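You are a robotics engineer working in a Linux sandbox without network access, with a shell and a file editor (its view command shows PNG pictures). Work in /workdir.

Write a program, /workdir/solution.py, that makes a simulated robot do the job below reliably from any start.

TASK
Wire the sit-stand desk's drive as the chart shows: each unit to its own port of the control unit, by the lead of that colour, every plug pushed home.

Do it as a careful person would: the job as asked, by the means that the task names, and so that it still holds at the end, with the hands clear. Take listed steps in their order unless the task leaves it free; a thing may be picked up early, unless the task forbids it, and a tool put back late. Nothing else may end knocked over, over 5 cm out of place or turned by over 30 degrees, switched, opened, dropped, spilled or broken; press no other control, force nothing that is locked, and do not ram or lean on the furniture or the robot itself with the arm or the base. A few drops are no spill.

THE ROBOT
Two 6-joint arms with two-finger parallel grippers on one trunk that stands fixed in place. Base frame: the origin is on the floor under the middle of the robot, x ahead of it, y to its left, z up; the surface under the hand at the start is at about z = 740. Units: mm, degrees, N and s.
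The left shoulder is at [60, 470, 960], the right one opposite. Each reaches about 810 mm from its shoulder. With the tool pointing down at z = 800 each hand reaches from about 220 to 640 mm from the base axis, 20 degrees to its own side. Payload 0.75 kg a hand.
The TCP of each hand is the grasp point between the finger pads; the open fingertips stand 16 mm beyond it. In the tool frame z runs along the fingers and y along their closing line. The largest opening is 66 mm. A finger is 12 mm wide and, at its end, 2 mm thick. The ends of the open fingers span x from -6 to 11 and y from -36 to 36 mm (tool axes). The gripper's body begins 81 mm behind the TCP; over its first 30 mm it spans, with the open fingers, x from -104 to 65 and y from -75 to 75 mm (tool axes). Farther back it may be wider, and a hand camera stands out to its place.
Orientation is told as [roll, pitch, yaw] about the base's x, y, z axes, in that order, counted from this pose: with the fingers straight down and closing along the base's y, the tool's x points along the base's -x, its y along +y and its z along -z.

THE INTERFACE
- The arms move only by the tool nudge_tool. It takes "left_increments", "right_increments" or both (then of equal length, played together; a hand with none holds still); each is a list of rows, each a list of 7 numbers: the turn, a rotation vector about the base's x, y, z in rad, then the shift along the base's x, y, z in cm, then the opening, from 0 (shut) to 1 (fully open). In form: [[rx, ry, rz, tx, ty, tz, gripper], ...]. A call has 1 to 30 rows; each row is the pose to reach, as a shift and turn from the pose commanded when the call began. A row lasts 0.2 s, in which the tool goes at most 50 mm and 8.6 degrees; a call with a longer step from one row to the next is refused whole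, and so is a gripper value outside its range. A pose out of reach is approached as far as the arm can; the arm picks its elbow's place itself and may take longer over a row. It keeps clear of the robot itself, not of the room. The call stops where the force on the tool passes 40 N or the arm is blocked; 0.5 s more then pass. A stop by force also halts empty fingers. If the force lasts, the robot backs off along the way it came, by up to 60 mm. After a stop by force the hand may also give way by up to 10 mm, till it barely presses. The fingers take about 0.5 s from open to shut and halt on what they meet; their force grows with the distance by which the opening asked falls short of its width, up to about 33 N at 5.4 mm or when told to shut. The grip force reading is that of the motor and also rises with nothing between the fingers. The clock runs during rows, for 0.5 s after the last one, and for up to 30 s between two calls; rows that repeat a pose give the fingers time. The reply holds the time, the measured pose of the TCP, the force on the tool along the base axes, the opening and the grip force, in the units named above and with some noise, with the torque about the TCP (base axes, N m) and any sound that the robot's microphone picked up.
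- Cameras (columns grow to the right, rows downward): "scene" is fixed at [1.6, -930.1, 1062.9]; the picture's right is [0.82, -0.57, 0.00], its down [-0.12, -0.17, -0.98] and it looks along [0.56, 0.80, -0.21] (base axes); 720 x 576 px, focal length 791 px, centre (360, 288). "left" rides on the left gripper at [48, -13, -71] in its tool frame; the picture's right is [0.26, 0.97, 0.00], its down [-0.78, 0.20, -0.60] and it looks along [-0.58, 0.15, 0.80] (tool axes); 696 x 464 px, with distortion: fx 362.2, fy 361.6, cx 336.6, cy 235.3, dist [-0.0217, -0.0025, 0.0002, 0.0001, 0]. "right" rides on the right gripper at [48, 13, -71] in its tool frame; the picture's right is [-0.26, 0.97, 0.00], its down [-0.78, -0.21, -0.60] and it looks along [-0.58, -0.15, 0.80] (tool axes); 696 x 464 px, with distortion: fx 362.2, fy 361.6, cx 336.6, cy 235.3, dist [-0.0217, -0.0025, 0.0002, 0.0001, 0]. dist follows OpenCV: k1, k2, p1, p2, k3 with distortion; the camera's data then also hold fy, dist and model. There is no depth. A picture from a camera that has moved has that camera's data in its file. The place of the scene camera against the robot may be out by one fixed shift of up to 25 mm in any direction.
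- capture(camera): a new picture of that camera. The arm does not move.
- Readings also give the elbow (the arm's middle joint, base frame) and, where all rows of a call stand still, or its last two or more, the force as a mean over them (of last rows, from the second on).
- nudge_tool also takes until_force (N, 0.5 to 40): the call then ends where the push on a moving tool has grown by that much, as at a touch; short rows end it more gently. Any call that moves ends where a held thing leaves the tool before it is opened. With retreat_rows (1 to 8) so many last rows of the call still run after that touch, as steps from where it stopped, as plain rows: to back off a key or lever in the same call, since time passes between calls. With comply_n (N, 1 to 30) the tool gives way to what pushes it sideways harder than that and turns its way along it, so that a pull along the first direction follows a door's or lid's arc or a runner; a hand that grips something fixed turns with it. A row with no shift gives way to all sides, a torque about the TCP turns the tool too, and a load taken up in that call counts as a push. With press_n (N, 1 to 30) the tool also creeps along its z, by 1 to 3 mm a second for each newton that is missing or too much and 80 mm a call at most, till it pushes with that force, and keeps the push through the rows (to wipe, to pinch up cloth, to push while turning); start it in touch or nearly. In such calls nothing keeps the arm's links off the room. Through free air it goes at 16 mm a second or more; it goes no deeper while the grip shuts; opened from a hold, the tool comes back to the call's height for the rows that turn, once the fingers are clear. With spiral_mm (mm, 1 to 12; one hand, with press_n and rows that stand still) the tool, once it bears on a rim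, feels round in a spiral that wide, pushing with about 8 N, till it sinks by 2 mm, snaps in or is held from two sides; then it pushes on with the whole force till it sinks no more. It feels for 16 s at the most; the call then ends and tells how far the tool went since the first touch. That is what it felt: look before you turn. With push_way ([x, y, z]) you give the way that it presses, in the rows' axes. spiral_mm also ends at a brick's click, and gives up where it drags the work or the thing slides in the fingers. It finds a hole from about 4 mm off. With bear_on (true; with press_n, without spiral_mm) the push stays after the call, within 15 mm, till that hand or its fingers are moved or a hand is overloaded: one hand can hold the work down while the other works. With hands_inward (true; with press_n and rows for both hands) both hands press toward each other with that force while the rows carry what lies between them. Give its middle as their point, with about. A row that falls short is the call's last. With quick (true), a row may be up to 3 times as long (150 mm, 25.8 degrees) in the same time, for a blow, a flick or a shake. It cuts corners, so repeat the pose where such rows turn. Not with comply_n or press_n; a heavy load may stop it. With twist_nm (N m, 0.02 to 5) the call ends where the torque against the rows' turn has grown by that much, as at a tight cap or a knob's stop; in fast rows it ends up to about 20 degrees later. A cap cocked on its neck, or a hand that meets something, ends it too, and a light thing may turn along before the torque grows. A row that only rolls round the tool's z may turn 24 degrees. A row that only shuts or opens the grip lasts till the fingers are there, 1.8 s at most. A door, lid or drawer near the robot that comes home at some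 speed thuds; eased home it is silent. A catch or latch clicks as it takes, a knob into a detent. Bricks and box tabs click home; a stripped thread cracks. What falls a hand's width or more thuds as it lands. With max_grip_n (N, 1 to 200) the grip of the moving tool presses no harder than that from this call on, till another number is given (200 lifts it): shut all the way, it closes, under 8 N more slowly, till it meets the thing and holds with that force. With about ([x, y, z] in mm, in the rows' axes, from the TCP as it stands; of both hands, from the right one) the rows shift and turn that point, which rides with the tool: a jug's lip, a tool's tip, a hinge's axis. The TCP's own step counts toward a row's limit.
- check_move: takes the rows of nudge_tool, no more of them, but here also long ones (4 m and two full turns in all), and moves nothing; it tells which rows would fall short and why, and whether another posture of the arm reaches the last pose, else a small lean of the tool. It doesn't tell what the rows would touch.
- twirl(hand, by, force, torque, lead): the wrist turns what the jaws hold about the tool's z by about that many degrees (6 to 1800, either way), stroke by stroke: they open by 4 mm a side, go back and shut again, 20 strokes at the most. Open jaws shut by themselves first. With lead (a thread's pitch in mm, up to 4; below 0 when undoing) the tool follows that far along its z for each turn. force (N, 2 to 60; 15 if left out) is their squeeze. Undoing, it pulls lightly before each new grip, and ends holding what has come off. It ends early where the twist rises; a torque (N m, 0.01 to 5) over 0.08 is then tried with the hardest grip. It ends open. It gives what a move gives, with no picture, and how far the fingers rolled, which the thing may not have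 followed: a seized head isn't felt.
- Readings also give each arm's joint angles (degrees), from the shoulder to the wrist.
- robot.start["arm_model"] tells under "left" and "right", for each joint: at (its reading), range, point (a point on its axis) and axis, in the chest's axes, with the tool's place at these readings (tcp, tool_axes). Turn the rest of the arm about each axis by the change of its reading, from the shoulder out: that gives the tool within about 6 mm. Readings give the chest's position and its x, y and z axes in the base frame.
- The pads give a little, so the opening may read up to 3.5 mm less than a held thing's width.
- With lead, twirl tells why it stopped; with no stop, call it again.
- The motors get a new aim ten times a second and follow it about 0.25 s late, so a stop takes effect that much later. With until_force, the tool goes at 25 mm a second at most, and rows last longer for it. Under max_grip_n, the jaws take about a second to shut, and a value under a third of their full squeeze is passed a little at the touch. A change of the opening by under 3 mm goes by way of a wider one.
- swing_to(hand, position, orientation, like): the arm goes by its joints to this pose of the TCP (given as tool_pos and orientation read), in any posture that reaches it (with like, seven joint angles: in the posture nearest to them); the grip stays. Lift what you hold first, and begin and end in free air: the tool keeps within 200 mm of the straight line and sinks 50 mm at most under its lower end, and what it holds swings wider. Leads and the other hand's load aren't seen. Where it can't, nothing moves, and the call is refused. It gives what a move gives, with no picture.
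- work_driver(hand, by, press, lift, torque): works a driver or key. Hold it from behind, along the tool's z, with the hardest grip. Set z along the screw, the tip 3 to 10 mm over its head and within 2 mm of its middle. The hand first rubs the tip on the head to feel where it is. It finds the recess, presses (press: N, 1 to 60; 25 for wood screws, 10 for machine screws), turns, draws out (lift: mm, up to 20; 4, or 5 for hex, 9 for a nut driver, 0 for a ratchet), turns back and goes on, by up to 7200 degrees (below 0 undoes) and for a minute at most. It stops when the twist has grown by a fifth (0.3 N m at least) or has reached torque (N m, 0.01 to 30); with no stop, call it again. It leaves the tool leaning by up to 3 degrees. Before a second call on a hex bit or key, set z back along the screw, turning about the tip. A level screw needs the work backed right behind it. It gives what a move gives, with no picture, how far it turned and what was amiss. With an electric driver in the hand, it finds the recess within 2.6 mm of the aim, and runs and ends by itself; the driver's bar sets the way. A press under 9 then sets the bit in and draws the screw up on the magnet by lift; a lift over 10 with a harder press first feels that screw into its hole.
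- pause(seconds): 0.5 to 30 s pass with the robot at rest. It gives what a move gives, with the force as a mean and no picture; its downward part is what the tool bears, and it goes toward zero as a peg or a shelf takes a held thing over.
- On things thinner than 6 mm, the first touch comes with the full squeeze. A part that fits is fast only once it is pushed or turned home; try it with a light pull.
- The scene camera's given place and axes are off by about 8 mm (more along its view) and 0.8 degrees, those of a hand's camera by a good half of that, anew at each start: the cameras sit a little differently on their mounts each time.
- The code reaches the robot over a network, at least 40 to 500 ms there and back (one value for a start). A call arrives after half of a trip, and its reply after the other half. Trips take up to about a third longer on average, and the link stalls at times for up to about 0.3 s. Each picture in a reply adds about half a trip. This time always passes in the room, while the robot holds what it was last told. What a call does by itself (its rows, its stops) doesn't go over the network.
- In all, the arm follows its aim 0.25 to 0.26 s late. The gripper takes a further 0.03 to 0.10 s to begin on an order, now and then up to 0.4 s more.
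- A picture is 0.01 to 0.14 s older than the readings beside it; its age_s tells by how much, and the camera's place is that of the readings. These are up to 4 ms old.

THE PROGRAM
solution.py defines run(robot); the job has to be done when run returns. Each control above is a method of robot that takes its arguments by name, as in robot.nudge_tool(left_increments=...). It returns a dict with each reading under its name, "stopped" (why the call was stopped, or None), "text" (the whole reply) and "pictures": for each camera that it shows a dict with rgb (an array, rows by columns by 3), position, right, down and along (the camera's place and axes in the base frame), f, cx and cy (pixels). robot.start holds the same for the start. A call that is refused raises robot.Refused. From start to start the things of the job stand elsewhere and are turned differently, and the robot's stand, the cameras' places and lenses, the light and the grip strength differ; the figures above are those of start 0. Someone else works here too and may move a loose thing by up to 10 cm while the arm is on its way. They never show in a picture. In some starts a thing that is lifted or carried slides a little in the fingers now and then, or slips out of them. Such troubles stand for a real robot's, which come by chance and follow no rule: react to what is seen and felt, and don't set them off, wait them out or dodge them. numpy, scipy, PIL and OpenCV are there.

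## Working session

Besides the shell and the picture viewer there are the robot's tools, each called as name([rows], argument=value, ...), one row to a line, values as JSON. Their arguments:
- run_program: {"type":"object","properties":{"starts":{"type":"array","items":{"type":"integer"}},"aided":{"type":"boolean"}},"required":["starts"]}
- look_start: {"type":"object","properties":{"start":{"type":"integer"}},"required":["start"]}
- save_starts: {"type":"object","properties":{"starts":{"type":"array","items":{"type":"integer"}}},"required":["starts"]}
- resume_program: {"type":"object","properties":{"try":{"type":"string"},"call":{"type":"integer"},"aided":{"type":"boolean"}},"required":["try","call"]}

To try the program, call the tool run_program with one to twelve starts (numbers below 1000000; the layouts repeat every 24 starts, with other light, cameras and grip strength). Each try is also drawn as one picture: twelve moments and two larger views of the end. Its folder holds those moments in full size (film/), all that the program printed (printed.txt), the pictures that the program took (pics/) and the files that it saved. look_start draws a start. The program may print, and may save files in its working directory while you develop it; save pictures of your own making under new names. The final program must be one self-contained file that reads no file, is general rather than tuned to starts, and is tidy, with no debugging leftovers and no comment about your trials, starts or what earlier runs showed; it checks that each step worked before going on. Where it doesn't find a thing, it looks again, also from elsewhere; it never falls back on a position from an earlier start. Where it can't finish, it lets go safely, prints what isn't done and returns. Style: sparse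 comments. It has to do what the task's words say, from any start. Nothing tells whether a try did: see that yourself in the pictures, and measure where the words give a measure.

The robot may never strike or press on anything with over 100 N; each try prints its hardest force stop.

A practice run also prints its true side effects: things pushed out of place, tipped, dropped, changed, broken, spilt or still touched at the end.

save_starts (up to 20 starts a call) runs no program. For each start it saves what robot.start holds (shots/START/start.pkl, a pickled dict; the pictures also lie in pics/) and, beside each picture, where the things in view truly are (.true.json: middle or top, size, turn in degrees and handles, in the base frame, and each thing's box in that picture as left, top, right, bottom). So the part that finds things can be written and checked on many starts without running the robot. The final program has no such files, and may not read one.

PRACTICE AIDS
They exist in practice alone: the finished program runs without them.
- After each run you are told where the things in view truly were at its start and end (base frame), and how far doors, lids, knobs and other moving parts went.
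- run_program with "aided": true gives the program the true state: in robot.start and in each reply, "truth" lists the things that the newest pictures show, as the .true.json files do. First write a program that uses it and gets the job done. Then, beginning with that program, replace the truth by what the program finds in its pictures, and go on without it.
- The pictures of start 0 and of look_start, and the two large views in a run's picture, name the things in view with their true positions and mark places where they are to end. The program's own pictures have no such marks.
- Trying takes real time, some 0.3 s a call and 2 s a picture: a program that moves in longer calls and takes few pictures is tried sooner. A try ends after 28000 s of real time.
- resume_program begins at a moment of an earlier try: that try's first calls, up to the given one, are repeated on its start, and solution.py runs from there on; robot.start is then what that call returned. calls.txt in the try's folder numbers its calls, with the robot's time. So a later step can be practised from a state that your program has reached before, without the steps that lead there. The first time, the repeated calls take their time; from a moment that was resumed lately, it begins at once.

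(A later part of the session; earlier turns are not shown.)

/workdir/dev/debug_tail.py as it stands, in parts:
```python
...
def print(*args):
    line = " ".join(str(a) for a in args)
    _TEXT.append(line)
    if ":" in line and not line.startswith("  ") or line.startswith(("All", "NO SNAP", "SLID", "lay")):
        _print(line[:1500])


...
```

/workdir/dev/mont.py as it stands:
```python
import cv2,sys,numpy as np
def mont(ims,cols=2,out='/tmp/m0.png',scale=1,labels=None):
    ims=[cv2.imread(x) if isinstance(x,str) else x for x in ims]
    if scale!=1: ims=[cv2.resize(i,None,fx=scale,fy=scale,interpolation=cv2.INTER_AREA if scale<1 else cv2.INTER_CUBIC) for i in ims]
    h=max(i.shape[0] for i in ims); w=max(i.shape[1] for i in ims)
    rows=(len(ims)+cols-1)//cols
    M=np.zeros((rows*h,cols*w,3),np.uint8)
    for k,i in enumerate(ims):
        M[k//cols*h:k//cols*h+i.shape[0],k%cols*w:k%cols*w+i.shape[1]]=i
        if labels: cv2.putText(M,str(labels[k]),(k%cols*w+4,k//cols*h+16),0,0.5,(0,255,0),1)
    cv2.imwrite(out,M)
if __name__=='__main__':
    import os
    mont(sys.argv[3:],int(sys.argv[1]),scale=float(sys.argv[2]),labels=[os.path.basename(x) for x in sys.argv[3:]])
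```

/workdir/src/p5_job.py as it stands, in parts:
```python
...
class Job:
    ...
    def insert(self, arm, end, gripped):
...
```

run_program(starts=[2,9,8])

```text
start 2: the program ran to its end; ended at 772 s after 612 calls; force stops 7, the hardest at 40 N; side effects: none; picture: runs/014_start2/film.png
truly, at the start (base frame, mm): motor lead middle [293.0, 188.0, 742.0]; motor lead plug middle [390.0, 400.0, 748.0], turned -81.0 degrees; motor lead plug middle [449.0, 14.0, 748.0], turned -81.0 degrees; red lead middle [354.0, 227.0, 743.0]; red lead plug middle [454.0, 368.0, 746.0], turned -87.0 degrees; red lead plug middle [457.0, 89.0, 746.0], turned -92.0 degrees; yellow lead middle [365.0, 214.0, 743.0]; yellow lead plug middle [423.0, 302.0, 746.0], turned -87.0 degrees; yellow lead plug middle [452.0, 145.0, 746.0], turned -80.0 degrees; motor lead middle [301.0, -197.0, 742.0]; motor lead plug middle [370.0, -421.0, 748.0], turned -106.0 degrees; motor lead plug middle [480.0, -47.0, 748.0], turned -106.0 degrees; blue lead middle [305.0, -221.0, 743.0]; blue lead plug middle [390.0, -371.0, 746.0], turned -96.0 degrees; blue lead plug middle [421.0, -92.0, 746.0], turned -97.0 degrees; white lead middle [358.0, -298.0, 743.0]
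truly, at the end (base frame, mm): motor lead middle [382.0, 205.0, 754.0]; motor lead plug middle [521.0, 375.0, 783.0], turned -90.0 degrees; motor lead plug middle [521.0, 45.0, 783.0], turned -89.0 degrees; red lead middle [409.0, 171.0, 760.0]; red lead plug middle [521.0, 265.0, 782.0], turned -90.0 degrees; red lead plug middle [520.0, 84.0, 782.0], turned -88.0 degrees; yellow lead middle [450.0, 90.0, 778.0]; yellow lead plug middle [522.0, 175.0, 783.0], turned -90.0 degrees; yellow lead plug middle [521.0, 5.0, 783.0], turned -90.0 degrees; motor lead middle [381.0, -235.0, 755.0]; motor lead plug middle [521.0, -405.0, 783.0], turned -90.0 degrees; motor lead plug middle [520.0, -75.0, 783.0], turned -90.0 degrees; blue lead middle [407.0, -203.0, 760.0]; blue lead plug middle [521.0, -295.0, 783.0], turned -90.0 degrees; blue lead plug middle [522.0, -115.0, 782.0], turned -90.0 degrees; white lead middle [450.0, -107.0, 779.0]
NO SNAP
SLID
NO SNAP
bump sensor: it isn't where it was
NO SNAP
charge pad: it isn't where it was
SLID
All twelve plugs are home.

start 9: the program ran to its end; ended at 1145 s after 792 calls; force stops 15, the hardest at 46 N; side effects: none; picture: runs/014_start9/film.png
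truly, at the start (base frame, mm): motor lead middle [258.0, 166.0, 743.0]; motor lead plug middle [375.0, 367.0, 748.0], turned -87.0 degrees; motor lead plug middle [396.0, -23.0, 748.0], turned -87.0 degrees; red lead middle [343.0, 170.0, 743.0]; red lead plug middle [443.0, 310.0, 746.0], turned -90.0 degrees; red lead plug middle [442.0, 30.0, 746.0], turned -90.0 degrees; yellow lead middle [359.0, 160.0, 743.0]; yellow lead plug middle [434.0, 242.0, 746.0], turned -92.0 degrees; yellow lead plug middle [427.0, 72.0, 746.0], turned -92.0 degrees; motor lead middle [356.0, -357.0, 743.0]; motor lead plug middle [512.0, -537.0, 748.0], turned -81.0 degrees; motor lead plug middle [447.0, -152.0, 748.0], turned -83.0 degrees; blue lead middle [322.0, -197.0, 745.0]; blue lead plug middle [431.0, -339.0, 747.0], turned -94.0 degrees; blue lead plug middle [422.0, -65.0, 746.0], turned -93.0 degrees; white lead middle [355.0, -309.0, 744.0]
truly, at the end (base frame, mm): motor lead middle [330.0, 160.0, 754.0]; motor lead plug middle [470.0, 325.0, 782.0], turned -90.0 degrees; motor lead plug middle [471.0, -5.0, 783.0], turned -90.0 degrees; red lead middle [359.0, 121.0, 760.0]; red lead plug middle [470.0, 215.0, 783.0], turned -90.0 degrees; red lead plug middle [470.0, 34.0, 782.0], turned -88.0 degrees; yellow lead middle [400.0, 40.0, 776.0]; yellow lead plug middle [471.0, 125.0, 783.0], turned -91.0 degrees; yellow lead plug middle [472.0, -45.0, 782.0], turned -90.0 degrees; motor lead middle [332.0, -294.0, 754.0]; motor lead plug middle [470.0, -455.0, 783.0], turned -90.0 degrees; motor lead plug middle [471.0, -125.0, 782.0], turned -90.0 degrees; blue lead middle [382.0, -250.0, 762.0]; blue lead plug middle [439.0, -230.0, 781.0], turned 4.0 degrees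; blue lead plug middle [472.0, -165.0, 782.0], turned -90.0 degrees; white lead middle [400.0, -170.0, 775.0]
SENSE: out of reach
SLID
bump sensor: it isn't where it was
charge pad: it isn't where it was
keypad: it isn't where it was
keypad: it isn't where it was
lay [-100.  -250.     6.8]
right column: stopped in row 18 (right hand): the held thing left the tool; the commanded pose is now the measured one
keypad: it isn't where it was
SLID
NO SNAP
NO SNAP
NO SNAP
NO SNAP
NO SNAP
NO SNAP
lay [-100.  -390.     6.8]
right column: it won't go in
keypad: it isn't where it was
keypad: it isn't where it was
keypad: it isn't where it was
keypad: it isn't where it was
Not plugged in: keypad.

start 8: the program ran to its end; ended at 1360 s after 1180 calls; force stops 40, the hardest at 49 N; side effects: none; picture: runs/014_start8/film.png
truly, at the start (base frame, mm): motor lead middle [269.0, 85.0, 724.0]; motor lead plug middle [415.0, 264.0, 748.0], turned -92.0 degrees; motor lead plug middle [373.0, -122.0, 749.0], turned -98.0 degrees; red lead middle [371.0, 104.0, 743.0]; red lead plug middle [502.0, 216.0, 746.0], turned -104.0 degrees; red lead plug middle [434.0, -56.0, 746.0], turned -104.0 degrees; yellow lead middle [401.0, 79.0, 743.0]; yellow lead plug middle [475.0, 162.0, 746.0], turned -92.0 degrees; yellow lead plug middle [469.0, -8.0, 746.0], turned -92.0 degrees; motor lead middle [241.0, -385.0, 708.0]; motor lead plug middle [382.0, -562.0, 750.0], turned -87.0 degrees; motor lead plug middle [334.0, -179.0, 750.0], turned -82.0 degrees; blue lead middle [331.0, -416.0, 743.0]; blue lead plug middle [451.0, -540.0, 746.0], turned -82.0 degrees; blue lead plug middle [412.0, -263.0, 746.0], turned -82.0 degrees; white lead middle [408.0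, -357.0, 743.0]
truly, at the end (base frame, mm): motor lead middle [380.0, 60.0, 755.0]; motor lead plug middle [521.0, 225.0, 783.0], turned -90.0 degrees; motor lead plug middle [521.0, -105.0, 783.0], turned -91.0 degrees; red lead middle [408.0, 26.0, 758.0]; red lead plug middle [519.0, 115.0, 783.0], turned -90.0 degrees; red lead plug middle [521.0, -65.0, 782.0], turned -90.0 degrees; yellow lead middle [450.0, -60.0, 778.0]; yellow lead plug middle [522.0, 25.0, 783.0], turned -90.0 degrees; yellow lead plug middle [521.0, -145.0, 783.0], turned -90.0 degrees; motor lead middle [319.0, -399.0, 747.0]; motor lead plug middle [520.0, -555.0, 781.0], turned -90.0 degrees; motor lead plug middle [389.0, -215.0, 748.0], turned -87.0 degrees; blue lead middle [407.0, -352.0, 760.0]; blue lead plug middle [521.0, -445.0, 783.0], turned -90.0 degrees; blue lead plug middle [522.0, -265.0, 782.0], turned -91.0 degrees; white lead middle [474.0, -279.0, 776.0]
NO SNAP
lay [-100.   100.     5.3]
DC: out of reach
SLID
NO SNAP
bump sensor: it isn't where it was
KEYS: stopped in row 2 (right hand): the force on the tool passed its limit at 40 N (the readings are from after the stop); the commanded pose is now the measured one
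NO SNAP
NO SNAP
SLID
NO SNAP
NO SNAP
NO SNAP
NO SNAP
NO SNAP
NO SNAP
lay [-135.   -60.     6.8]
M2: it won't go in
NO SNAP
NO SNAP
NO SNAP
SLID
NO SNAP
SLID
SLID
NO SNAP
NO SNAP
lay [-135.   -60.     6.8]
M2: it won't go in
M2: the fingers missed it
M2: the fingers missed it
M2: it isn't where it was
M2: it isn't where it was
lay [-135.   -60.     6.8]
NO SNAP
NO SNAP
SLID
NO SNAP
NO SNAP
NO SNAP
NO SNAP
lay [-100.  -390.     6.8]
right column: it won't go in
Not plugged in: M2.
```

```bash
cd /workdir; ls -l --time-style=full-iso runs/014*/log.pkl | cut -c30-; grep -v -E "pic [0-9]|^   board" runs/014_start2/debug.txt | grep -E "====|gap|check|seat|NO SNAP|SLID|stopped|snap" | cut -c1-150 | sed 's/(the readings.*//'
```

```text
792 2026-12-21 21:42:21.304785412 +0000 runs/014_start2/log.pkl
258 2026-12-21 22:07:56.820838333 +0000 runs/014_start8/log.pkl
175 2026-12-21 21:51:16.940803873 +0000 runs/014_start9/log.pkl
==== DC red left 15 True [-13.83   0.    12.13]
gap 15.9 offset [ 0.64 -0.08  0.37 -0.09 -0.06 -0.09]
check 0.81 [-0.36  0.34  0.64  0.04 -0.41 -0.41] 0.81 [-0.51  0.23  0.81  0.01 -0.4  -0.59]
check 0.81 [-0.38  0.4   0.71  0.09 -0.46 -0.28] 0.81 [-0.55  0.32  0.89  0.05 -0.44 -0.36]
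   !! 48 71.2 ['heard: snap']
seat DC [(0.88, np.float64(0.4)), (0.75, np.float64(-0.2)), (0.38, np.float64(-7.9))] 87
==== M1 black left 25 True [-16.48   0.    11.36]
gap 18.9 offset [0.14 0.39 0.04 0.06 0.05 0.04]
check 0.57 [-0.53  0.    0.64  0.08 -1.21 -0.06] 0.67 [-1.41 -0.06  1.16 -0.03 -1.03  0.77]
check 0.53 [-0.69 -0.08  0.73  0.02 -1.03  0.01] 0.49 [ 0.53 -0.05  0.56 -0.01 -5.35  0.16]
   !! 88 117.7 ['heard: snap']
seat M1 [(0.62, np.float64(0.8)), (0.32, np.float64(-3.5)), (0.45, np.float64(-8.3))] 101
==== KEYS blue right 15 True [-13.83   0.    12.13]
gap 16.1 offset [ 0.03 -0.66 -0.76 -0.22  0.17  0.22]
check 0.8 [-0.91 -0.39  0.14  0.08 -0.64 -0.02] 0.8 [-1.17 -0.3   0.38  0.1  -0.63  0.04]
check 0.76 [-1.12 -0.54  0.32  0.03 -0.65 -0.28] 0.81 [-1.62 -0.46  0.76 -0.   -0.41 -0.47]
   !! 129 168.4 ['heard: snap']
seat KEYS [(0.78, np.float64(0.2)), (0.62, np.float64(-0.8)), (0.33, np.float64(-7.5))] 103
==== M2 black right 15 True [-13.83   0.    10.63]
gap 19.1 offset [ 0.45 -0.54  0.02  0.03 -0.05  0.01]
check 0.64 [-0.62 -0.4   0.3   0.07 -0.97 -0.23] 0.58 [-1.01 -0.44  0.41 -0.02  0.54 -0.53]
check 0.67 [-0.58 -0.58  0.3   0.01 -1.04 -0.49] 0.33 [ -5.75  -0.44   5.63   0.11 -11.07   0.17]
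   !! 168 214.3 ['stopped in row 3 (right hand): the force on the tool passed its limit at 40 N 
   !! 169 215.7 ['stopped in row 3 (right hand): the force on the tool passed its limit at 40 N 
NO SNAP
   !! 174 222.1 ['stopped in row 3 (right hand): the force on the tool passed its limit at 40 N 
check 0.27 [ 0.27 -0.34  0.49  0.02  0.16  0.4 ] 0.31 [ -9.23  -0.26  -2.21  -0.15 -13.     0.89]
check 0.23 [ 1.22 -0.3   1.01  0.02  0.21  0.3 ] 0.75 [-7.2   0.02 -6.74 -0.06  6.59 -0.1 ]
SLID
   !! 197 249.6 ['heard: snap']
seat M2 [(0.56, np.float64(1.8)), (0.46, np.float64(-4.0)), (0.35, np.float64(-9.0))] 102
==== SENSE yellow left 40 True [-20.4   0.   13.1]
gap 16.1 offset [ 0.39  0.19 -0.61  0.15 -0.1   0.13]
check 0.65 [-0.57  0.64  0.53  0.07 -0.66 -0.22] 0.69 [-2.08  0.22  1.   -0.06 -0.01 -0.05]
check 0.7 [-0.45  0.59  0.57  0.04 -0.6  -0.03] 0.68 [-1.17  0.35  0.79 -0.05 -0.4  -0.48]
NO SNAP
check 0.65 [-0.71  0.64  0.56 -0.03 -0.7  -0.31] 0.67 [-1.79  0.29  0.92 -0.09 -0.29 -0.25]
check 0.6 [-0.54  0.6   0.59 -0.05 -0.64 -0.25] 0.71 [-1.76  0.15  0.97 -0.12 -0.17 -0.75]
   !! 258 323.6 ['heard: snap']
seat SENSE [(0.78, np.float64(0.4)), (0.75, np.float64(-2.0)), (0.41, np.float64(-7.3))] 98
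==== bump sensor yellow left 15 True [-13.83   0.    12.13]
==== bump sensor yellow left 15 True [-13.83   0.    12.13]
gap 16.1 offset [ 0.01 -1.01 -0.15  0.23 -0.03 -0.18]
check 0.81 [-0.29  0.49  0.75  0.01 -0.65 -0.09] 0.83 [-0.42  0.45  0.89  0.02 -0.68 -0.09]
check 0.81 [-0.26  0.49  0.82  0.03 -0.98 -0.09] 0.84 [-0.33  0.46  0.93  0.02 -1.19 -0.12]
   !! 317 404.6 ['heard: snap']
seat bump sensor [(0.7, np.float64(1.2)), (0.36, np.float64(-2.3)), (0.3, np.float64(-6.9))] 105
==== power supply red left 15 True [-13.83   0.    12.13]
gap 16.0 offset [-0.96 -0.69 -0.27 -0.03  0.03 -0.22]
check 0.84 [-0.32  0.42  1.33 -0.06 -0.47  0.03] 0.84 [-0.7   0.3   1.65 -0.05 -0.06  0.05]
check 0.84 [-0.37  0.51  1.43 -0.03 -0.53  0.21] 0.81 [-0.66  0.43  1.67 -0.01 -0.26  0.26]
   !! 354 447.4 ['heard: snap']
seat power supply [(0.9, np.float64(0.5)), (0.85, np.float64(-0.2)), (0.4, np.float64(-7.5))] 85
==== left column black left 9 True [-12.26   0.     9.95]
gap 19.0 offset [ 0.96 -0.04 -0.04 -0.11 -0.12  0.25]
check 0.77 [-0.44  0.46  1.93 -0.12 -0.54  0.17] 0.41 [ -2.95   0.89   7.52   0.01 -21.5   -0.38]
check 0.7 [-0.38  0.48  1.85 -0.08 -0.57  0.13] 0.58 [-0.5   0.46  2.32 -0.09 -2.72 -0.07]
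   !! 395 495.4 ['stopped in row 3 (left hand): the force on the tool passed its limit at 40 N 
   !! 396 496.8 ['stopped in row 3 (left hand): the force on the tool passed its limit at 40 N 
   !! 397 498.1 ['stopped in row 3 (left hand): the force on the tool passed its limit at 40 N 
NO SNAP
check 0.66 [-0.34  0.44  1.46 -0.1   0.54  0.01] 0.43 [ -1.96   0.98   5.87   0.01 -18.55  -0.06]
check 0.62 [-0.21  0.47  1.36  0.02  0.21 -0.07] 0.43 [ -1.6    0.98   5.13  -0.15 -16.14  -0.06]
   !! 423 528.2 ['heard: snap']
seat left column [(0.65, np.float64(-0.1)), (0.65, np.float64(-0.4)), (0.34, np.float64(-7.8))] 103
==== USB white right 20 True [-15.15   0.    12.56]
gap 15.9 offset [-0.18 -0.09 -0.51 -0.02 -0.04  0.02]
check 0.56 [-0.72 -0.31  1.    0.04 -0.83 -0.1 ] 0.64 [-1.67  0.13  3.35  0.06 -5.2   0.26]
check 0.56 [-0.74 -0.28  1.01  0.03 -0.83 -0.03] 0.59 [-0.6  -0.32  1.22  0.06 -2.76  0.07]
   !! 461 574.6 ['stopped in row 3 (right hand): the force on the tool passed its limit at 40 N 
   !! 462 575.8 ['heard: snap']
seat USB [(0.71, np.float64(-0.1)), (0.63, np.float64(-1.0)), (0.39, np.float64(-7.0))] 101
==== charge pad white right 15 True [-13.83   0.    12.13]
==== charge pad white right 15 True [-13.83   0.    12.13]
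gap 16.0 offset [ 0.64 -1.24 -0.64  0.05  0.04  0.03]
check 0.52 [ 0.11 -0.18  1.46  0.05 -0.96 -0.38] 0.37 [ 5.82 -0.37 -4.82  0.08 19.64 -0.6 ]
check 0.54 [ 0.   -0.21  1.53  0.02 -0.99 -0.46] 0.41 [ 5.58 -0.35 -4.69  0.08 19.81 -0.4 ]
   !! 516 649.9 ['heard: snap']
seat charge pad [(0.75, np.float64(0.3)), (0.72, np.float64(-0.3)), (0.4, np.float64(-6.7))] 103
==== keypad blue right 9 True [-12.26   0.    11.45]
gap 16.2 offset [-0.55 -0.24 -0.33  0.02 -0.13  0.12]
check 0.77 [-0.14 -0.31  1.21  0.06 -0.72 -0.2 ] 0.79 [-0.47 -0.26  1.56  0.04 -0.65 -0.33]
check 0.61 [-0.36 -0.28  1.35  0.   -0.69 -0.2 ] 0.77 [-0.81 -0.1   2.19  0.01 -3.14  0.1 ]
SLID
   !! 554 694.7 ['heard: snap']
seat keypad [(0.74, np.float64(-0.4)), (0.74, np.float64(-0.7)), (0.33, np.float64(-5.9))] 104
==== right column black right 9 True [-12.26   0.     9.95]
gap 18.9 offset [-0.25 -0.33  0.48 -0.25 -0.01 -0.38]
check 0.65 [-0.06 -0.18  1.11  0.01 -0.44  0.08] 0.43 [ -2.77  -0.18   7.08  -0.08 -23.44  -0.1 ]
check 0.66 [-0.01 -0.17  1.07 -0.01 -0.56  0.12] 0.38 [ -3.87  -0.16   8.67   0.08 -26.72   0.33]
   !! 592 738.7 ['heard: snap']
seat right column [(0.66, np.float64(0.5)), (0.61, np.float64(0.2)), (0.37, np.float64(-7.3))] 104
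seat left column [(0.71, np.float64(0.2)), (0.73, np.float64(-0.6)), (0.36, np.float64(-7.2))] 101
seat power supply [(0.92, np.float64(0.4)), (0.86, np.float64(-0.4)), (0.36, np.float64(-7.9))] 82
seat bump sensor [(0.67, np.float64(0.7)), (0.45, np.float64(-3.0)), (0.32, np.float64(-7.6))] 101
seat M1 [(0.54, np.float64(0.4)), (0.34, np.float64(-3.6)), (0.41, np.float64(-7.7))] 101
seat DC [(0.85, np.float64(-0.0)), (0.68, np.float64(-1.4)), (0.39, np.float64(-7.3))] 82
seat SENSE [(0.79, np.float64(-0.4)), (0.76, np.float64(-1.4)), (0.44, np.float64(-7.1))] 100
seat USB [(0.74, np.float64(-0.1)), (0.78, np.float64(-0.8)), (0.38, np.float64(-5.7))] 100
seat KEYS [(0.85, np.float64(-0.2)), (0.79, np.float64(-1.0)), (0.42, np.float64(-7.7))] 99
seat M2 [(0.53, np.float64(0.1)), (0.26, np.float64(-3.3)), (0.27, np.float64(-9.0))] 102
seat charge pad [(0.82, np.float64(0.2)), (0.77, np.float64(-0.6)), (0.46, np.float64(-6.7))] 100
seat keypad [(0.83, np.float64(-0.2)), (0.83, np.float64(-0.9)), (0.4, np.float64(-7.8))] 99
seat right column [(0.73, np.float64(1.0)), (0.64, np.float64(-0.2)), (0.42, np.float64(-8.2))] 102
```

View /workdir/runs/014_start9/film.png

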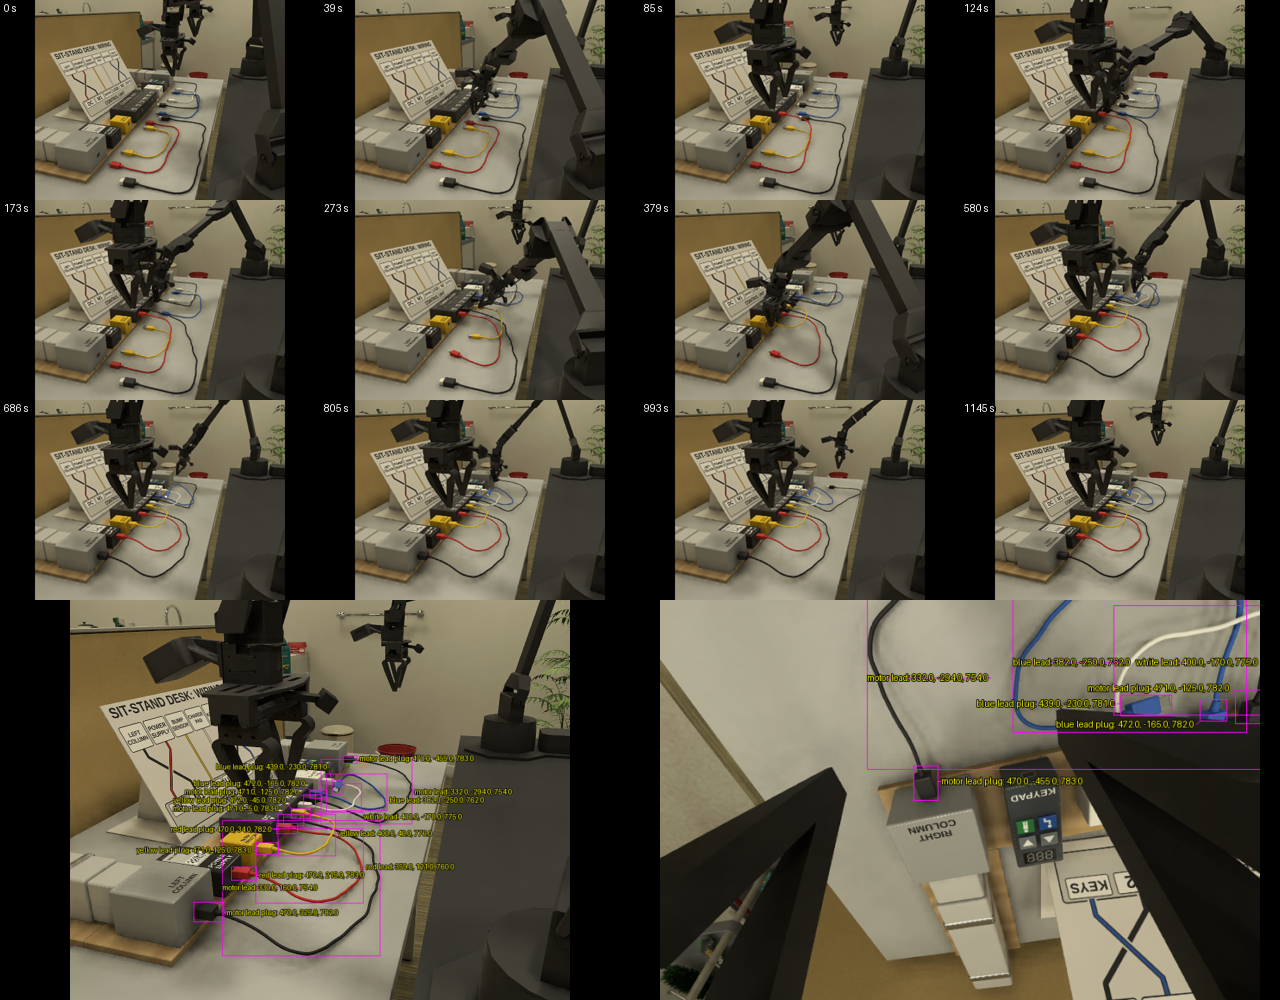

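```bash
cd /workdir; sec(){ awk -v n="$2" -v k="${3:-1}" '/^====/{on=($0~n); if(on)c++; on=on&&c==k} on' runs/$1/debug.txt | grep -v -E "^   board" | sed 's/(the readings.*//; s/np.float64//g' | cut -c1-140; }; declare -f sec > dev/sec.sh; sec 014_start2 M2 | head -62; sec 014_start2 "left column" | grep -E "^push|^-|!!"; sec 014_start2 "right column" | grep -E "^push|^-|!!"
```

```text
==== M2 black right 15 True [-13.83   0.    10.63]
   [pic 22] call 136 right
found 0.7 [-40.99 -35.76   6.36] [  0.8   -0.18 -15.7 ]
   [pic 23] call 140 right
follow 0.87 [ 0.43 -0.45  0.03 -3.11 -0.44 -0.58]
gap 19.1 offset [ 0.45 -0.54  0.02  0.03 -0.05  0.01]
   [pic 24] call 150 right
check 0.64 [-0.62 -0.4   0.3   0.07 -0.97 -0.23] 0.58 [-1.01 -0.44  0.41 -0.02  0.54 -0.53]
   [pic 25] call 155 right
check 0.67 [-0.58 -0.58  0.3   0.01 -1.04 -0.49] 0.33 [ -5.75  -0.44   5.63   0.11 -11.07   0.17]
-8 [-18.7    0.33   0.15   0.03   0.17   0.13] [-14.  -14.5   2. ]
-5 [-17.17  -0.35  -0.44   0.01   0.09   0.13] [-14.4 -13.5   3.7]
-2 [-13.06   0.47   0.37   0.02  -0.12   0.14] [-14.8 -14.7   2.2]
push 0.0 [-10.18   0.11  -0.45   0.03  -0.12   0.14] [-15.3 -13.7   3.2]
push 0.0 [-8.13  0.81 -0.38 -0.06 -0.01  0.12] [-17.4 -16.6   3.2]
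push 0.0 [-7.69  0.77 -0.41 -0.23  0.19  0.07] [-19.4 -17.1   4.3]
push 3.5 [-7.36  0.44 -0.46 -0.24  0.51 -0.23] [-21.  -16.7   3.2]
push 7.0 [-4.33 -0.14 -0.54 -0.15  0.3  -0.3 ] [-15.   -9.6  -0.9]
push 7.0 [-4.   -0.1  -0.57 -0.32  0.51 -0.44] [-25.2 -19.4  -0.9]
push 10.5 [-3.72 -0.31  0.11 -0.32  0.6  -0.55] [-29.2 -19.8  -3.6]
push 14.0 [-2.78 -0.46  0.92 -0.24  0.52 -0.52] [-29.7 -17.9  -4.6]
push 17.5 [-0.87 -0.43  2.42 -0.04  0.4  -0.67] [-11.1   3.2  -6.3]
   !! 168 214.3 ['stopped in row 3 (right hand): the force on the tool passed its limit at 40 N 
push 17.5 [-0.12  0.07  2.55  0.04  0.21 -0.74] [11.8 11.7  1. ]
   !! 169 215.7 ['stopped in row 3 (right hand): the force on the tool passed its limit at 40 N 
push 21.0 [ 3.79  0.    6.81  0.14 -0.32 -0.8 ] [9.8 8.8 0.2]
push 21.0 [ 5.77 -1.18  8.25  0.21 -0.61 -0.88] [-24.2  -8.4 -10.7]
NO SNAP
   !! 174 222.1 ['stopped in row 3 (right hand): the force on the tool passed its limit at 40 N 
   [pic 26] call 179 right
check 0.27 [ 0.27 -0.34  0.49  0.02  0.16  0.4 ] 0.31 [ -9.23  -0.26  -2.21  -0.15 -13.     0.89]
   [pic 27] call 184 right
check 0.23 [ 1.22 -0.3   1.01  0.02  0.21  0.3 ] 0.75 [-7.2   0.02 -6.74 -0.06  6.59 -0.1 ]
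SLID
-8 [-19.91   0.94   0.65  -0.14   0.25  -0.1 ] [15.  17.9 -5.8]
-5 [-14.64   0.7    1.55   0.21  -0.26  -0.04] [-13.  -13.3   2.7]
-2 [-12.76   0.06  -0.57  -0.31  -0.03   0.04] [-14.1 -13.8   1.2]
push 0.0 [-10.37   0.22  -0.59  -0.23  -0.02  -0.02] [-12.6 -13.6   1.9]
push 0.0 [-9.72  0.4  -0.7  -0.31  0.09 -0.05] [-12.3 -12.6   3.5]
push 3.5 [-8.55  0.68 -0.66 -0.29  0.41  0.15] [-20.1 -17.7   3. ]
push 3.5 [-7.56 -0.01 -0.76 -0.29  0.41  0.15] [-14.9 -11.1   2.3]
push 7.0 [-5.32 -0.04 -0.77 -0.02  0.29 -0.14] [-10.3  -3.4   2. ]
push 7.0 [-5.08 -0.05 -0.76 -0.02  0.2  -0.14] [-22.5 -16.8   1.5]
push 10.5 [-4.52  0.2  -0.61  0.01  0.49 -0.03] [-25.6 -17.3  -1.6]
push 14.0 [-3.31  0.04  0.09  0.27  0.48 -0.52] [-17.9  -6.   -1.4]
push 14.0 [-2.38  0.25  0.59  0.38  0.36 -0.58] [-21.4  -9.9  -2.3]
   !! 197 249.6 ['heard: snap']
push 17.5 [ 0.5  -0.35  1.87  0.63  0.17 -0.17] [-21.9  -8.5  -5.6]
   [pic 28] call 202 right
seat M2 [(0.56, (1.8)), (0.46, (-4.0)), (0.35, (-9.0))] 102
-8 [-19.08  -0.54   0.53  -0.2    0.    -0.31] [-10.4   2.3   1.9]
-5 [-16.28   0.6    0.01  -0.21   0.01  -0.21] [-11.9   1.7   2.2]
-2 [-12.8   -0.16   0.07  -0.19   0.1   -0.19] [-10.7   2.7   2. ]
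push 0.0 [-10.2   -0.75   0.16  -0.18   0.1   -0.17] [-10.3   1.8   2.7]
push 0.0 [-8.74 -0.63 -0.1  -0.16  0.29 -0.26] [-12.2   2.5   2.2]
push 0.0 [-8.05 -0.38 -0.52 -0.09  0.41 -0.15] [-12.5   2.8   2.9]
push 3.5 [-6.65  0.22 -0.23  0.12  0.5   0.09] [-12.2   1.7   1.1]
push 3.5 [-5.43  0.21 -0.31  0.13  0.4   0.09] [-15.1   2.    0.5]
push 3.5 [-4.42  0.2  -0.28  0.13  0.29  0.09] [-17.    3.1   1.5]
push 3.5 [-4.13  0.23 -0.31  0.21  0.39  0.11] [-19.1   3.2   1. ]
push 7.0 [-3.07  0.03 -0.55  0.03  0.5   0.09] [-25.1   4.   -0.2]
push 7.0 [-2.48 -0.25 -0.38  0.03  0.6   0.1 ] [-25.5   4.3   1.6]
push 10.5 [-0.06 -0.02 -0.64  0.05  0.4  -0.2 ] [-22.7   1.3   0.6]
push 10.5 [ 0.04 -0.02 -0.74  0.05  0.4  -0.2 ] [-29.6   4.6   0.4]
   !! 395 495.4 ['stopped in row 3 (left hand): the force on the tool passed its limit at 40 N 
push 14.0 [-0.26  0.29 -0.56  0.14  0.51 -0.29] [-7.4  1.   2.4]
   !! 396 496.8 ['stopped in row 3 (left hand): the force on the tool passed its limit at 40 N 
push 17.5 [-0.4   0.31 -0.5  -0.05  0.61 -0.21] [-8.2  1.   1.8]
   !! 397 498.1 ['stopped in row 3 (left hand): the force on the tool passed its limit at 40 N 
push 21.0 [-0.42  0.21 -0.34 -0.15  0.71 -0.21] [-6.7  1.4  2.2]
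-8 [-19.52  -0.1    0.61   0.08  -0.03  -0.13] [-9.2  1.7  3. ]
-5 [-15.84  -0.3    0.19   0.1   -0.03  -0.22] [-11.    1.5   3. ]
-2 [-13.03  -0.37   0.58   0.1   -0.03  -0.21] [-10.2   1.7   1.6]
push 0.0 [-10.74  -0.15   0.47   0.11  -0.03  -0.2 ] [-11.5   2.7   2.5]
push 0.0 [-8.97 -0.32 -0.66  0.11  0.06 -0.1 ] [-10.9   1.5   3. ]
push 0.0 [-8.28 -0.62 -0.69  0.12  0.17 -0.19] [-11.4   0.8   1.8]
push 3.5 [-6.93 -0.01 -0.48  0.12  0.47  0.03] [-16.1   2.4  -0.9]
push 3.5 [-6.14  0.03 -0.5   0.21  0.57  0.05] [-16.1   2.2   0. ]
push 7.0 [-4.55 -0.18 -0.5  -0.08  0.46  0.21] [-19.4   2.9  -1.3]
push 7.0 [-3.46 -0.09 -0.71 -0.16  0.46  0.2 ] [-21.8   1.5  -1.5]
push 7.0 [-2.79 -0.03 -0.66 -0.07  0.65  0.22] [-25.6   3.3   0.5]
push 10.5 [-0.7  -0.23 -0.62 -0.24  0.06  0.28] [-22.5   2.2  -3.6]
   !! 423 528.2 ['heard: snap']
push 10.5 [ 0.68 -0.   -0.65 -0.04  0.16 -0.38] [-31.8   4.2  -0.9]
-8 [-19.42  -0.19   0.12   0.08   0.04   0.14] [-11.1  -1.3   3.2]
-5 [-16.94   0.33  -0.11   0.08   0.14   0.14] [-11.7  -2.    2.7]
-2 [-12.91  -0.1    0.17   0.08   0.04   0.24] [-11.9  -1.7   2.2]
push 0.0 [-10.72   0.09  -0.06   0.09   0.13   0.14] [-12.1  -1.1   2. ]
push 0.0 [-8.92  0.3   0.03  0.09  0.14  0.14] [-10.9  -2.    2.1]
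push 0.0 [-7.76  0.39 -0.42  0.02  0.34  0.13] [-13.8  -1.6   4.1]
push 0.0 [-7.38  0.3  -0.53  0.02  0.44  0.13] [-14.9  -2.2   4. ]
push 3.5 [-4.39  0.06 -0.59 -0.01  0.05 -0.07] [-7.2 -0.2  1.9]
push 3.5 [-4.19  0.06 -0.69 -0.01  0.04 -0.07] [-17.9  -1.3   2. ]
push 7.0 [-2.96  0.34 -0.47  0.    0.45 -0.27] [-21.1  -1.4   1.8]
push 7.0 [-2.66  0.38 -0.57  0.1   0.44 -0.26] [-26.3  -1.6   0.2]
   !! 592 738.7 ['heard: snap']
push 10.5 [ 0.98  0.09 -0.56  0.    0.24 -0.17] [-24.3  -2.1  -5.1]
```

```bash
cd /workdir; . dev/sec.sh; sec 014_start8 M2 | head -50; sec 014_start8 "DC" | grep -v pic | head -34
```

```text
==== M2 black right 15 True [-13.83   0.    10.63]
   [pic 67] call 463 right
found 2.3 [-184.61  -11.44    7.96] [15.92 -0.86  8.73]
   [pic 68] call 467 right
follow 0.8 [-0.74  0.8   1.83  0.79 -0.03  0.2 ]
gap 18.9 offset [ 1.16  0.28 -0.02  0.13 -0.31  0.09]
   [pic 69] call 477 right
check 0.17 [-0.09 -0.29 -0.09 -0.02 -0.04 -0.05] 0.51 [  2.21  -0.38   7.56  -0.08 -16.56  -0.96]
SLID
   [pic 70] call 482 right
check 0.47 [-0.16 -0.05  0.19 -0.03  0.11  0.03] 0.53 [-0.29 -0.01  0.21 -0.07  1.05 -0.06]
-8 [-20.39   2.78  -0.31  -0.01   0.11   0.27] [-14.4  -7.3   2.8]
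-5 [-17.7    2.4   -0.43   0.1    0.1    0.28] [-15.2  -6.2   2.2]
-2 [-14.89   2.15  -0.14   0.12   0.01   0.09] [-15.4  -6.7   2. ]
push 0.0 [-12.37   0.1    0.16   0.13  -0.18  -0.11] [-14.2  -7.6   2.2]
push 0.0 [-9.79  0.54 -0.17  0.14 -0.09  0.01] [-11.4  -5.1   1.6]
push 0.0 [-7.99  0.85  0.32  0.15 -0.09  0.02] [-15.2  -7.3   2.2]
push 0.0 [-6.63  0.66  0.18  0.05  0.11  0.03] [-16.6  -8.    2.3]
push 0.0 [-6.35  0.57  0.56 -0.05  0.21  0.05] [-17.1  -8.5   3.7]
push 3.5 [-4.75  0.13  0.36 -0.14  0.11  0.05] [-13.6  -4.6   3.2]
push 3.5 [-4.05 -0.15  0.25 -0.14  0.11  0.05] [-24.  -10.1   5. ]
push 7.0 [-3.17  0.09  0.13 -0.25  0.22 -0.14] [-29.  -11.9   0.6]
push 10.5 [-2.92  0.1   0.09 -0.34  0.41 -0.12] [-33.8 -11.8   1. ]
push 14.0 [-2.3  -0.01  0.3  -0.34  0.31 -0.12] [-34.4 -12.   -2.1]
   !! 496 571.6 ['stopped in row 3 (right hand): the force on the tool passed its limit at 40 N 
push 17.5 [-2.21  0.27  0.29 -0.25  0.41 -0.32] [-3.5 -2.  -1.7]
   !! 497 572.8 ['stopped in row 3 (right hand): the force on the tool passed its limit at 40 N 
push 21.0 [-1.6   0.31  1.39 -0.37  0.34 -0.91] [-1.1  0.1 -0.2]
   !! 498 574.1 ['stopped in row 3 (right hand): the force on the tool passed its limit at 40 N 
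push 24.5 [-1.41  0.34  1.79 -0.38  0.34 -1.21] [-1.7 -1.1 -0.5]
NO SNAP
   [pic 71] call 506 right
check 0.51 [-0.63 -0.05 -0.79  0.06 -0.15  0.07] 0.43 [-0.52  0.01 -0.29  0.02 -4.55  0.29]
   [pic 72] call 511 right
check 0.48 [-0.59 -0.02 -0.9   0.08  0.24  0.26] 0.58 [ -4.41   0.21   7.52  -0.04 -22.4    0.84]
-8 [-18.59   0.11   0.74  -0.    -0.12   0.18] [-8.7 -4.5  3.8]
-5 [-16.36   0.41   0.28  -0.19   0.17   0.21] [-13.1  -7.3   2.4]
-2 [-13.04   0.26  -0.13  -0.08   0.09   0.32] [-13.2  -7.2   2. ]
push 0.0 [-10.96   0.68  -0.05  -0.07   0.18   0.33] [-13.7  -7.8   1.1]
push 0.0 [-9.05  0.96 -0.05 -0.05  0.08  0.34] [-15.4  -7.7   1.4]
push 0.0 [-7.84  1.48  0.63 -0.05  0.09  0.35] [-14.1  -6.8   2. ]
push 0.0 [-7.37  1.11  0.12 -0.04  0.18  0.46] [-15.2  -6.8   2.1]
push 3.5 [-5.6   0.28  0.89 -0.15  0.29  0.27] [-10.3  -5.1   3.2]
push 3.5 [-4.21 -0.16  0.88 -0.14  0.29  0.08] [-22.8 -10.2   3.8]
push 3.5 [-3.73 -0.15  0.97 -0.14  0.38  0.09] [-24.3 -10.8   3.1]
push 7.0 [-3.15 -0.07  0.74 -0.26  0.5  -0.4 ] [-27.9 -12.6   1.7]
push 10.5 [-2.55 -0.09  0.64 -0.27  0.5  -0.5 ] [-27.   -8.9   2.2]
   !! 524 602.3 ['stopped in row 3 (right hand): the force on the tool passed its limit at 40 N 
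push 14.0 [-2.6   0.1   0.62 -0.36  0.7  -0.58] [ 0.4 -0.9  1.1]
push 17.5 [-2.26 -0.19  1.04 -0.29  0.52 -1.  ] [-34.8  -9.4  -8.2]
==== DC red right 20 True [-15.15   0.    12.56]
found 1.4 [-85.19 105.72   4.62] [ -0.18  -0.05 -13.93]
follow 0.78 [ 0.93 -0.09  0.75  0.09 -0.24 -0.03]
gap 15.8 offset [ 0.17  0.49  1.18  0.16 -0.24  0.04]
check 0.72 [-0.82 -0.47  0.43  0.08 -0.52 -0.21] 0.72 [-1.56 -0.35  0.91  0.01 -0.09 -0.35]
check 0.69 [-0.75 -0.48  0.37  0.08 -0.4  -0.26] 0.71 [-1.54 -0.36  0.87 -0.03  0.07 -0.4 ]
-8 [-17.24  -0.5    0.49   0.11  -0.     0.06] [-12.9 -14.6   1.8]
-5 [-15.15  -0.06  -0.42   0.12  -0.     0.17] [-13.9 -14.    2. ]
-2 [-12.03  -0.22  -0.66  -0.05   0.11  -0.06] [-13.1 -14.3   1.9]
push 0.0 [-9.91 -0.38  1.03 -0.14  0.02  0.01] [-14.  -16.2   2.7]
push 0.0 [-7.74 -0.7   0.52 -0.2   0.01 -0.  ] [-12.8 -15.6   2.4]
push 0.0 [-6.61 -0.43 -0.61 -0.2   0.21  0.11] [-15.2 -14.2   2.3]
push 0.0 [-6.26 -0.68 -0.63 -0.31  0.32 -0.12] [-16.2 -17.4   2.6]
push 3.5 [-5.16 -0.75 -0.83 -0.2   0.31 -0.08] [-6.5 -3.6  1.4]
push 3.5 [-4.66 -0.74 -0.84 -0.2   0.32 -0.08] [-20.3 -17.9   2.2]
push 7.0 [-3.8  -0.77 -0.65 -0.29  0.43  0.1 ] [-16. -11.   1.]
push 10.5 [-2.6  -0.8  -0.59 -0.29  0.62 -0.18] [-27.3 -21.1  -3.3]
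push 10.5 [-2.1  -0.82 -0.7  -0.29  0.62 -0.27] [-28.5 -21.9  -1.8]
push 14.0 [-2.03 -0.76 -0.41 -0.29  0.73 -0.16] [-25.5 -16.1  -5.9]
   !! 47 64.4 ['stopped in row 3 (right hand): the force on the tool passed its limit at 40 N 
push 17.5 [-1.56 -0.65  0.86 -0.21  0.85 -0.41] [10.1 11.9  1.5]
   !! 48 65.7 ['stopped in row 3 (right hand): the force on the tool passed its limit at 40 N 
push 21.0 [ 2.08 -0.29  7.65 -0.18  0.56 -0.77] [10.7 12.5  2.1]
push 21.0 [ 2.54 -0.93  8.87 -0.19  0.37 -0.87] [-26.6 -11.6 -16.5]
push 24.5 [ 3.36 -1.05 10.07 -0.18  0.27 -0.97] [-22.3  -4.4 -17.3]
push 28.0 [ 77.7  -59.05  52.12   1.56  -5.8   -7.3 ] [ 3.7 -0.2 -6.5]
NO SNAP
lay [-100.   100.     5.3]
DC: out of reach
```

```bash
cd /workdir; grep -E "====|keypad|^gap|lay|SENSE|stopped|found|charge pad w|reach" runs/014_start9/debug.txt | grep -v "force on the tool" | sed 's/(the readings.*//; s/np.float64//g' | cut -c1-110 | sed -n 14,70p; . dev/sec.sh; sec 014_start9 SENSE | head -20
```

```text
found 11.9 [-60.21  -6.28   4.97] [-3.13 -1.05 -3.11]
gap 15.9 offset [ 0.03  0.94 -0.11 -0.06 -0.03  0.21]
==== SENSE yellow right 35 True [-19.12   0.    13.04]
found 1.2 [-42.71 136.05   4.31] [ 0.06  1.85 -2.5 ]
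SENSE: out of reach
==== SENSE yellow left 45 True [-21.66   0.    16.25]
found 3.1 [-40.33 136.63   3.6 ] [ 1.48  1.25 -2.12]
gap 15.7 offset [ 0.29 -1.16 -0.09  0.22 -0.   -0.35]
seat SENSE [(0.69, (-0.8)), (0.65, (-2.3)), (0.48, (-6.0))] 96
==== bump sensor yellow left 15 True [-13.83   0.    12.13]
   keypad blue [ -42.05 -270.87    4.97] [-1.34 -0.24 24.01]
   charge pad white [ -42.88 -327.75    4.75] [1.92 0.33 2.41]
==== bump sensor yellow left 15 True [-13.83   0.    12.13]
found 0.8 [-81.18 194.65   4.85] [-0.06 -1.06 17.77]
gap 16.0 offset [-1.05  0.33 -0.43  0.19  0.09  0.05]
==== power supply red left 15 True [-13.83   0.    12.13]
found 0.7 [-57.43 303.69   4.64] [  1.88  -0.24 -16.48]
gap 15.5 offset [ 0.97  0.24  0.81 -0.08 -0.04  0.03]
==== left column black left 12 True [-13.04   0.    10.31]
found 0.8 [-94.99 432.71   6.07] [ 0.1  -0.5   3.39]
gap 18.6 offset [ 0.03 -0.06 -0.35 -0.1   0.03  0.22]
==== USB white right 15 True [-13.83   0.    12.13]
found 0.3 [ -46.67 -157.53    5.23] [-1.37 -0.75  0.14]
gap 16.0 offset [-0.23  0.34 -0.32  0.09  0.29 -0.03]
==== charge pad white right 12 True [-13.04   0.    11.81]
   keypad blue [ -85.61 -183.53    5.15] [-2.5   0.74 71.88]
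   charge pad white [ -74.35 -255.77    4.87] [  7.59   0.09 -48.79]
==== charge pad white right 15 True [-13.83   0.    12.13]
found 1.4 [ -74.52 -257.38    5.14] [ -0.23  -0.02 -50.21]
gap 16.1 offset [ 0.05  0.58 -0.27  0.17 -0.04 -0.1 ]
==== keypad blue right 15 True [-13.83   0.    12.13]
keypad: it isn't where it was
   keypad blue [ -20.   -160.79    4.98] [-2.17  2.52 96.01]
==== keypad blue right 25 False [-35.48   0.    12.86]
keypad: it isn't where it was
   keypad blue [ -16.42 -148.04    4.72] [ 2.19  1.5  99.2 ]
==== right column black right 25 False [-35.48   0.    11.36]
found 3.1 [  40.74 -470.54    7.07] [5.64 0.03 3.3 ]
gap 2.4 offset [ 0.7  -2.41  2.21 -0.12 -0.22 -0.1 ]
lay [-100.  -250.     6.8]
   !! 499 702.7 ['stopped in row 18 (right hand): the held thing left the tool; the commanded pose is now the 
right column: stopped in row 18 (right hand): the held thing left the tool; the commanded pose is now the meas
==== keypad blue right 9 True [-12.26   0.    11.45]
keypad: it isn't where it was
   keypad blue [ -16.47 -159.7     6.25] [-0.16  0.14 89.06]
==== right column black right 15 True [-13.83   0.    10.63]
found 2.6 [-106.58 -246.07    8.41] [-2.21 -3.92 83.85]
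gap 19.5 offset [ 0.14 -0.89 -0.18  0.09  0.1   0.11]
lay [-100.  -390.     6.8]
==== keypad blue right 40 False [-39.4   0.   13.1]
keypad: it isn't where it was
   keypad blue [ -17.31 -163.31    5.41] [ 0.15  2.34 95.07]
==== right column black right 9 True [-12.26   0.     9.95]
found 0.5 [-100.9  -388.45    6.77] [-0.66  0.28  6.37]
gap 18.8 offset [ 0.15 -0.57  0.15 -0.07 -0.12  0.23]
==== keypad blue right 15 False [-32.83   0.    12.13]
keypad: it isn't where it was
==== SENSE yellow right 35 True [-19.12   0.    13.04]
   [pic 27] call 172 right
found 1.2 [-42.71 136.05   4.31] [ 0.06  1.85 -2.5 ]
   [pic 28] call 176 right
follow 0.69 [-0.21 -0.25  1.21 -0.45 -2.35  0.11]
SENSE: out of reach
```

```bash
cd /workdir; cat > dev/pushes.py <<'EOF'
import re,sys,numpy as np
for run in sys.argv[1:]:
    name=None; rows=[]; out=[]
    for line in open(run+'/debug.txt'):
        if line.startswith('===='): name=' '.join(line.split()[1:]).split(' True')[0]
        v=[float(x) for x in re.findall(r'-?\d+\.?\d*',line)]
        if line.startswith('-8 '): rows=[]; free=np.array(v[7:9]); snap=False
        if line.startswith('-2 '): free=np.array(v[7:9])
        if 'heard: snap' in line: snap=True
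        if line.startswith('push'): rows.append(v)
        if line.startswith('NO SNAP') or (line.startswith('push') and snap):
            r=np.array(rows); pre=r[:-1] if len(r)>1 else r
            out.append('%-30s %s F=%4.1f max extra=%4.1f last depths %s'%(name,'snap' if snap else 'NO  ',r[-1,0],(free[0]-pre[:,7]).max(),r[-3:,1])); snap=False
    print(run); print('\n'.join(out[:17]))
EOF
python3 dev/pushes.py runs/014_start9 runs/014_start8
```

```text
runs/014_start9
DC red left 20                 snap F=14.0 max extra=12.2 last depths [-2.83 -2.22  0.78]
M1 black right 25              snap F=17.5 max extra=14.5 last depths [-2.92  0.09  1.31]
M2 black right 15              snap F=14.0 max extra= 9.8 last depths [-4.69 -4.23  0.65]
KEYS blue right 15             snap F=10.5 max extra=12.5 last depths [-3.66 -2.58  0.01]
SENSE yellow left 45           snap F=17.5 max extra= 5.9 last depths [-4.28 -4.08 -0.03]
bump sensor yellow left 15     snap F=17.5 max extra=21.2 last depths [-3.31 -3.01 -0.18]
power supply red left 15       snap F=10.5 max extra=10.7 last depths [-2.74 -0.59  1.45]
left column black left 12      snap F=10.5 max extra=14.1 last depths [-3.33 -3.15 -0.22]
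USB white right 15             snap F=14.0 max extra=14.4 last depths [-4.26 -4.07 -0.16]
charge pad white right 15      snap F=14.0 max extra=14.0 last depths [-4.79 -4.    0.14]
right column black right 15    NO   F=21.0 max extra=25.5 last depths [-5.93 -5.92 -5.8 ]
right column black right 15    NO   F=24.5 max extra=28.8 last depths [-5.37 -5.44 -5.33]
right column black right 15    NO   F=21.0 max extra=11.9 last depths [-4.43 -4.51 -4.49]
right column black right 15    NO   F= 7.0 max extra= 2.2 last depths [-9.49 -8.8  -8.49]
right column black right 15    NO   F=28.0 max extra=28.3 last depths [-5.08 -5.36 -5.37]
right column black right 15    NO   F=24.5 max extra=25.6 last depths [-4.58 -4.68 -4.49]
right column black right 9     snap F=14.0 max extra=14.5 last depths [-3.42 -2.79  0.21]
runs/014_start8
DC red right 20                NO   F=28.0 max extra=15.4 last depths [ 2.54  3.36 77.7 ]
DC red right 20                NO   F= 7.0 max extra= 1.5 last depths [-7.89 -7.53 -7.38]
DC red right 20                snap F=10.5 max extra= 7.7 last depths [-3.32 -0.91  1.19]
M1 black right 15              snap F=14.0 max extra=11.6 last depths [-2.46 -1.78  1.19]
SENSE yellow right 20          snap F=14.0 max extra=15.7 last depths [-2.81 -1.31  0.51]
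bump sensor yellow left 35     snap F=21.0 max extra=15.9 last depths [-1.4   1.08  2.61]
power supply red left 15       snap F=10.5 max extra=12.6 last depths [-4.18 -3.49 -0.18]
left column black left 15      snap F=10.5 max extra=14.1 last depths [-4.02 -1.32  1.1 ]
USB white right 15             snap F=14.0 max extra=11.9 last depths [-3.7  -3.34  0.02]
KEYS blue right 15             NO   F= 7.0 max extra= 7.8 last depths [-11.81 -11.69 -11.63]
KEYS blue right 15             NO   F= 7.0 max extra= 4.6 last depths [-11.58 -11.45 -11.33]
KEYS blue right 15             snap F=28.0 max extra=22.4 last depths [-0.43 -0.31  1.27]
M2 black right 15              NO   F=24.5 max extra=19.0 last depths [-2.21 -1.6  -1.41]
M2 black right 15              NO   F=24.5 max extra=21.6 last depths [-2.26 -2.08 -1.89]
M2 black right 15              NO   F=24.5 max extra=22.6 last depths [-2.7  -2.28 -2.18]
M2 black right 15              NO   F=24.5 max extra=14.5 last depths [ 0.36 -0.14 -0.04]
M2 black right 15              NO   F=24.5 max extra=19.3 last depths [-7.37 -7.06 -6.95]
```

```bash
cd /workdir; python3 - <<'EOF'
import cv2,sys
sys.path.insert(0,'dev')
from mont import mont
L=[(i,s) for i in (1,10,11,14,16,17,18,21) for s in ('left','right')]
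mont([cv2.imread(f'shots/{i}/pics/000_{s}.png')[:215] for i,s in L],2,labels=[str(x) for x in L])
EOF
```

```text
(no output)
```

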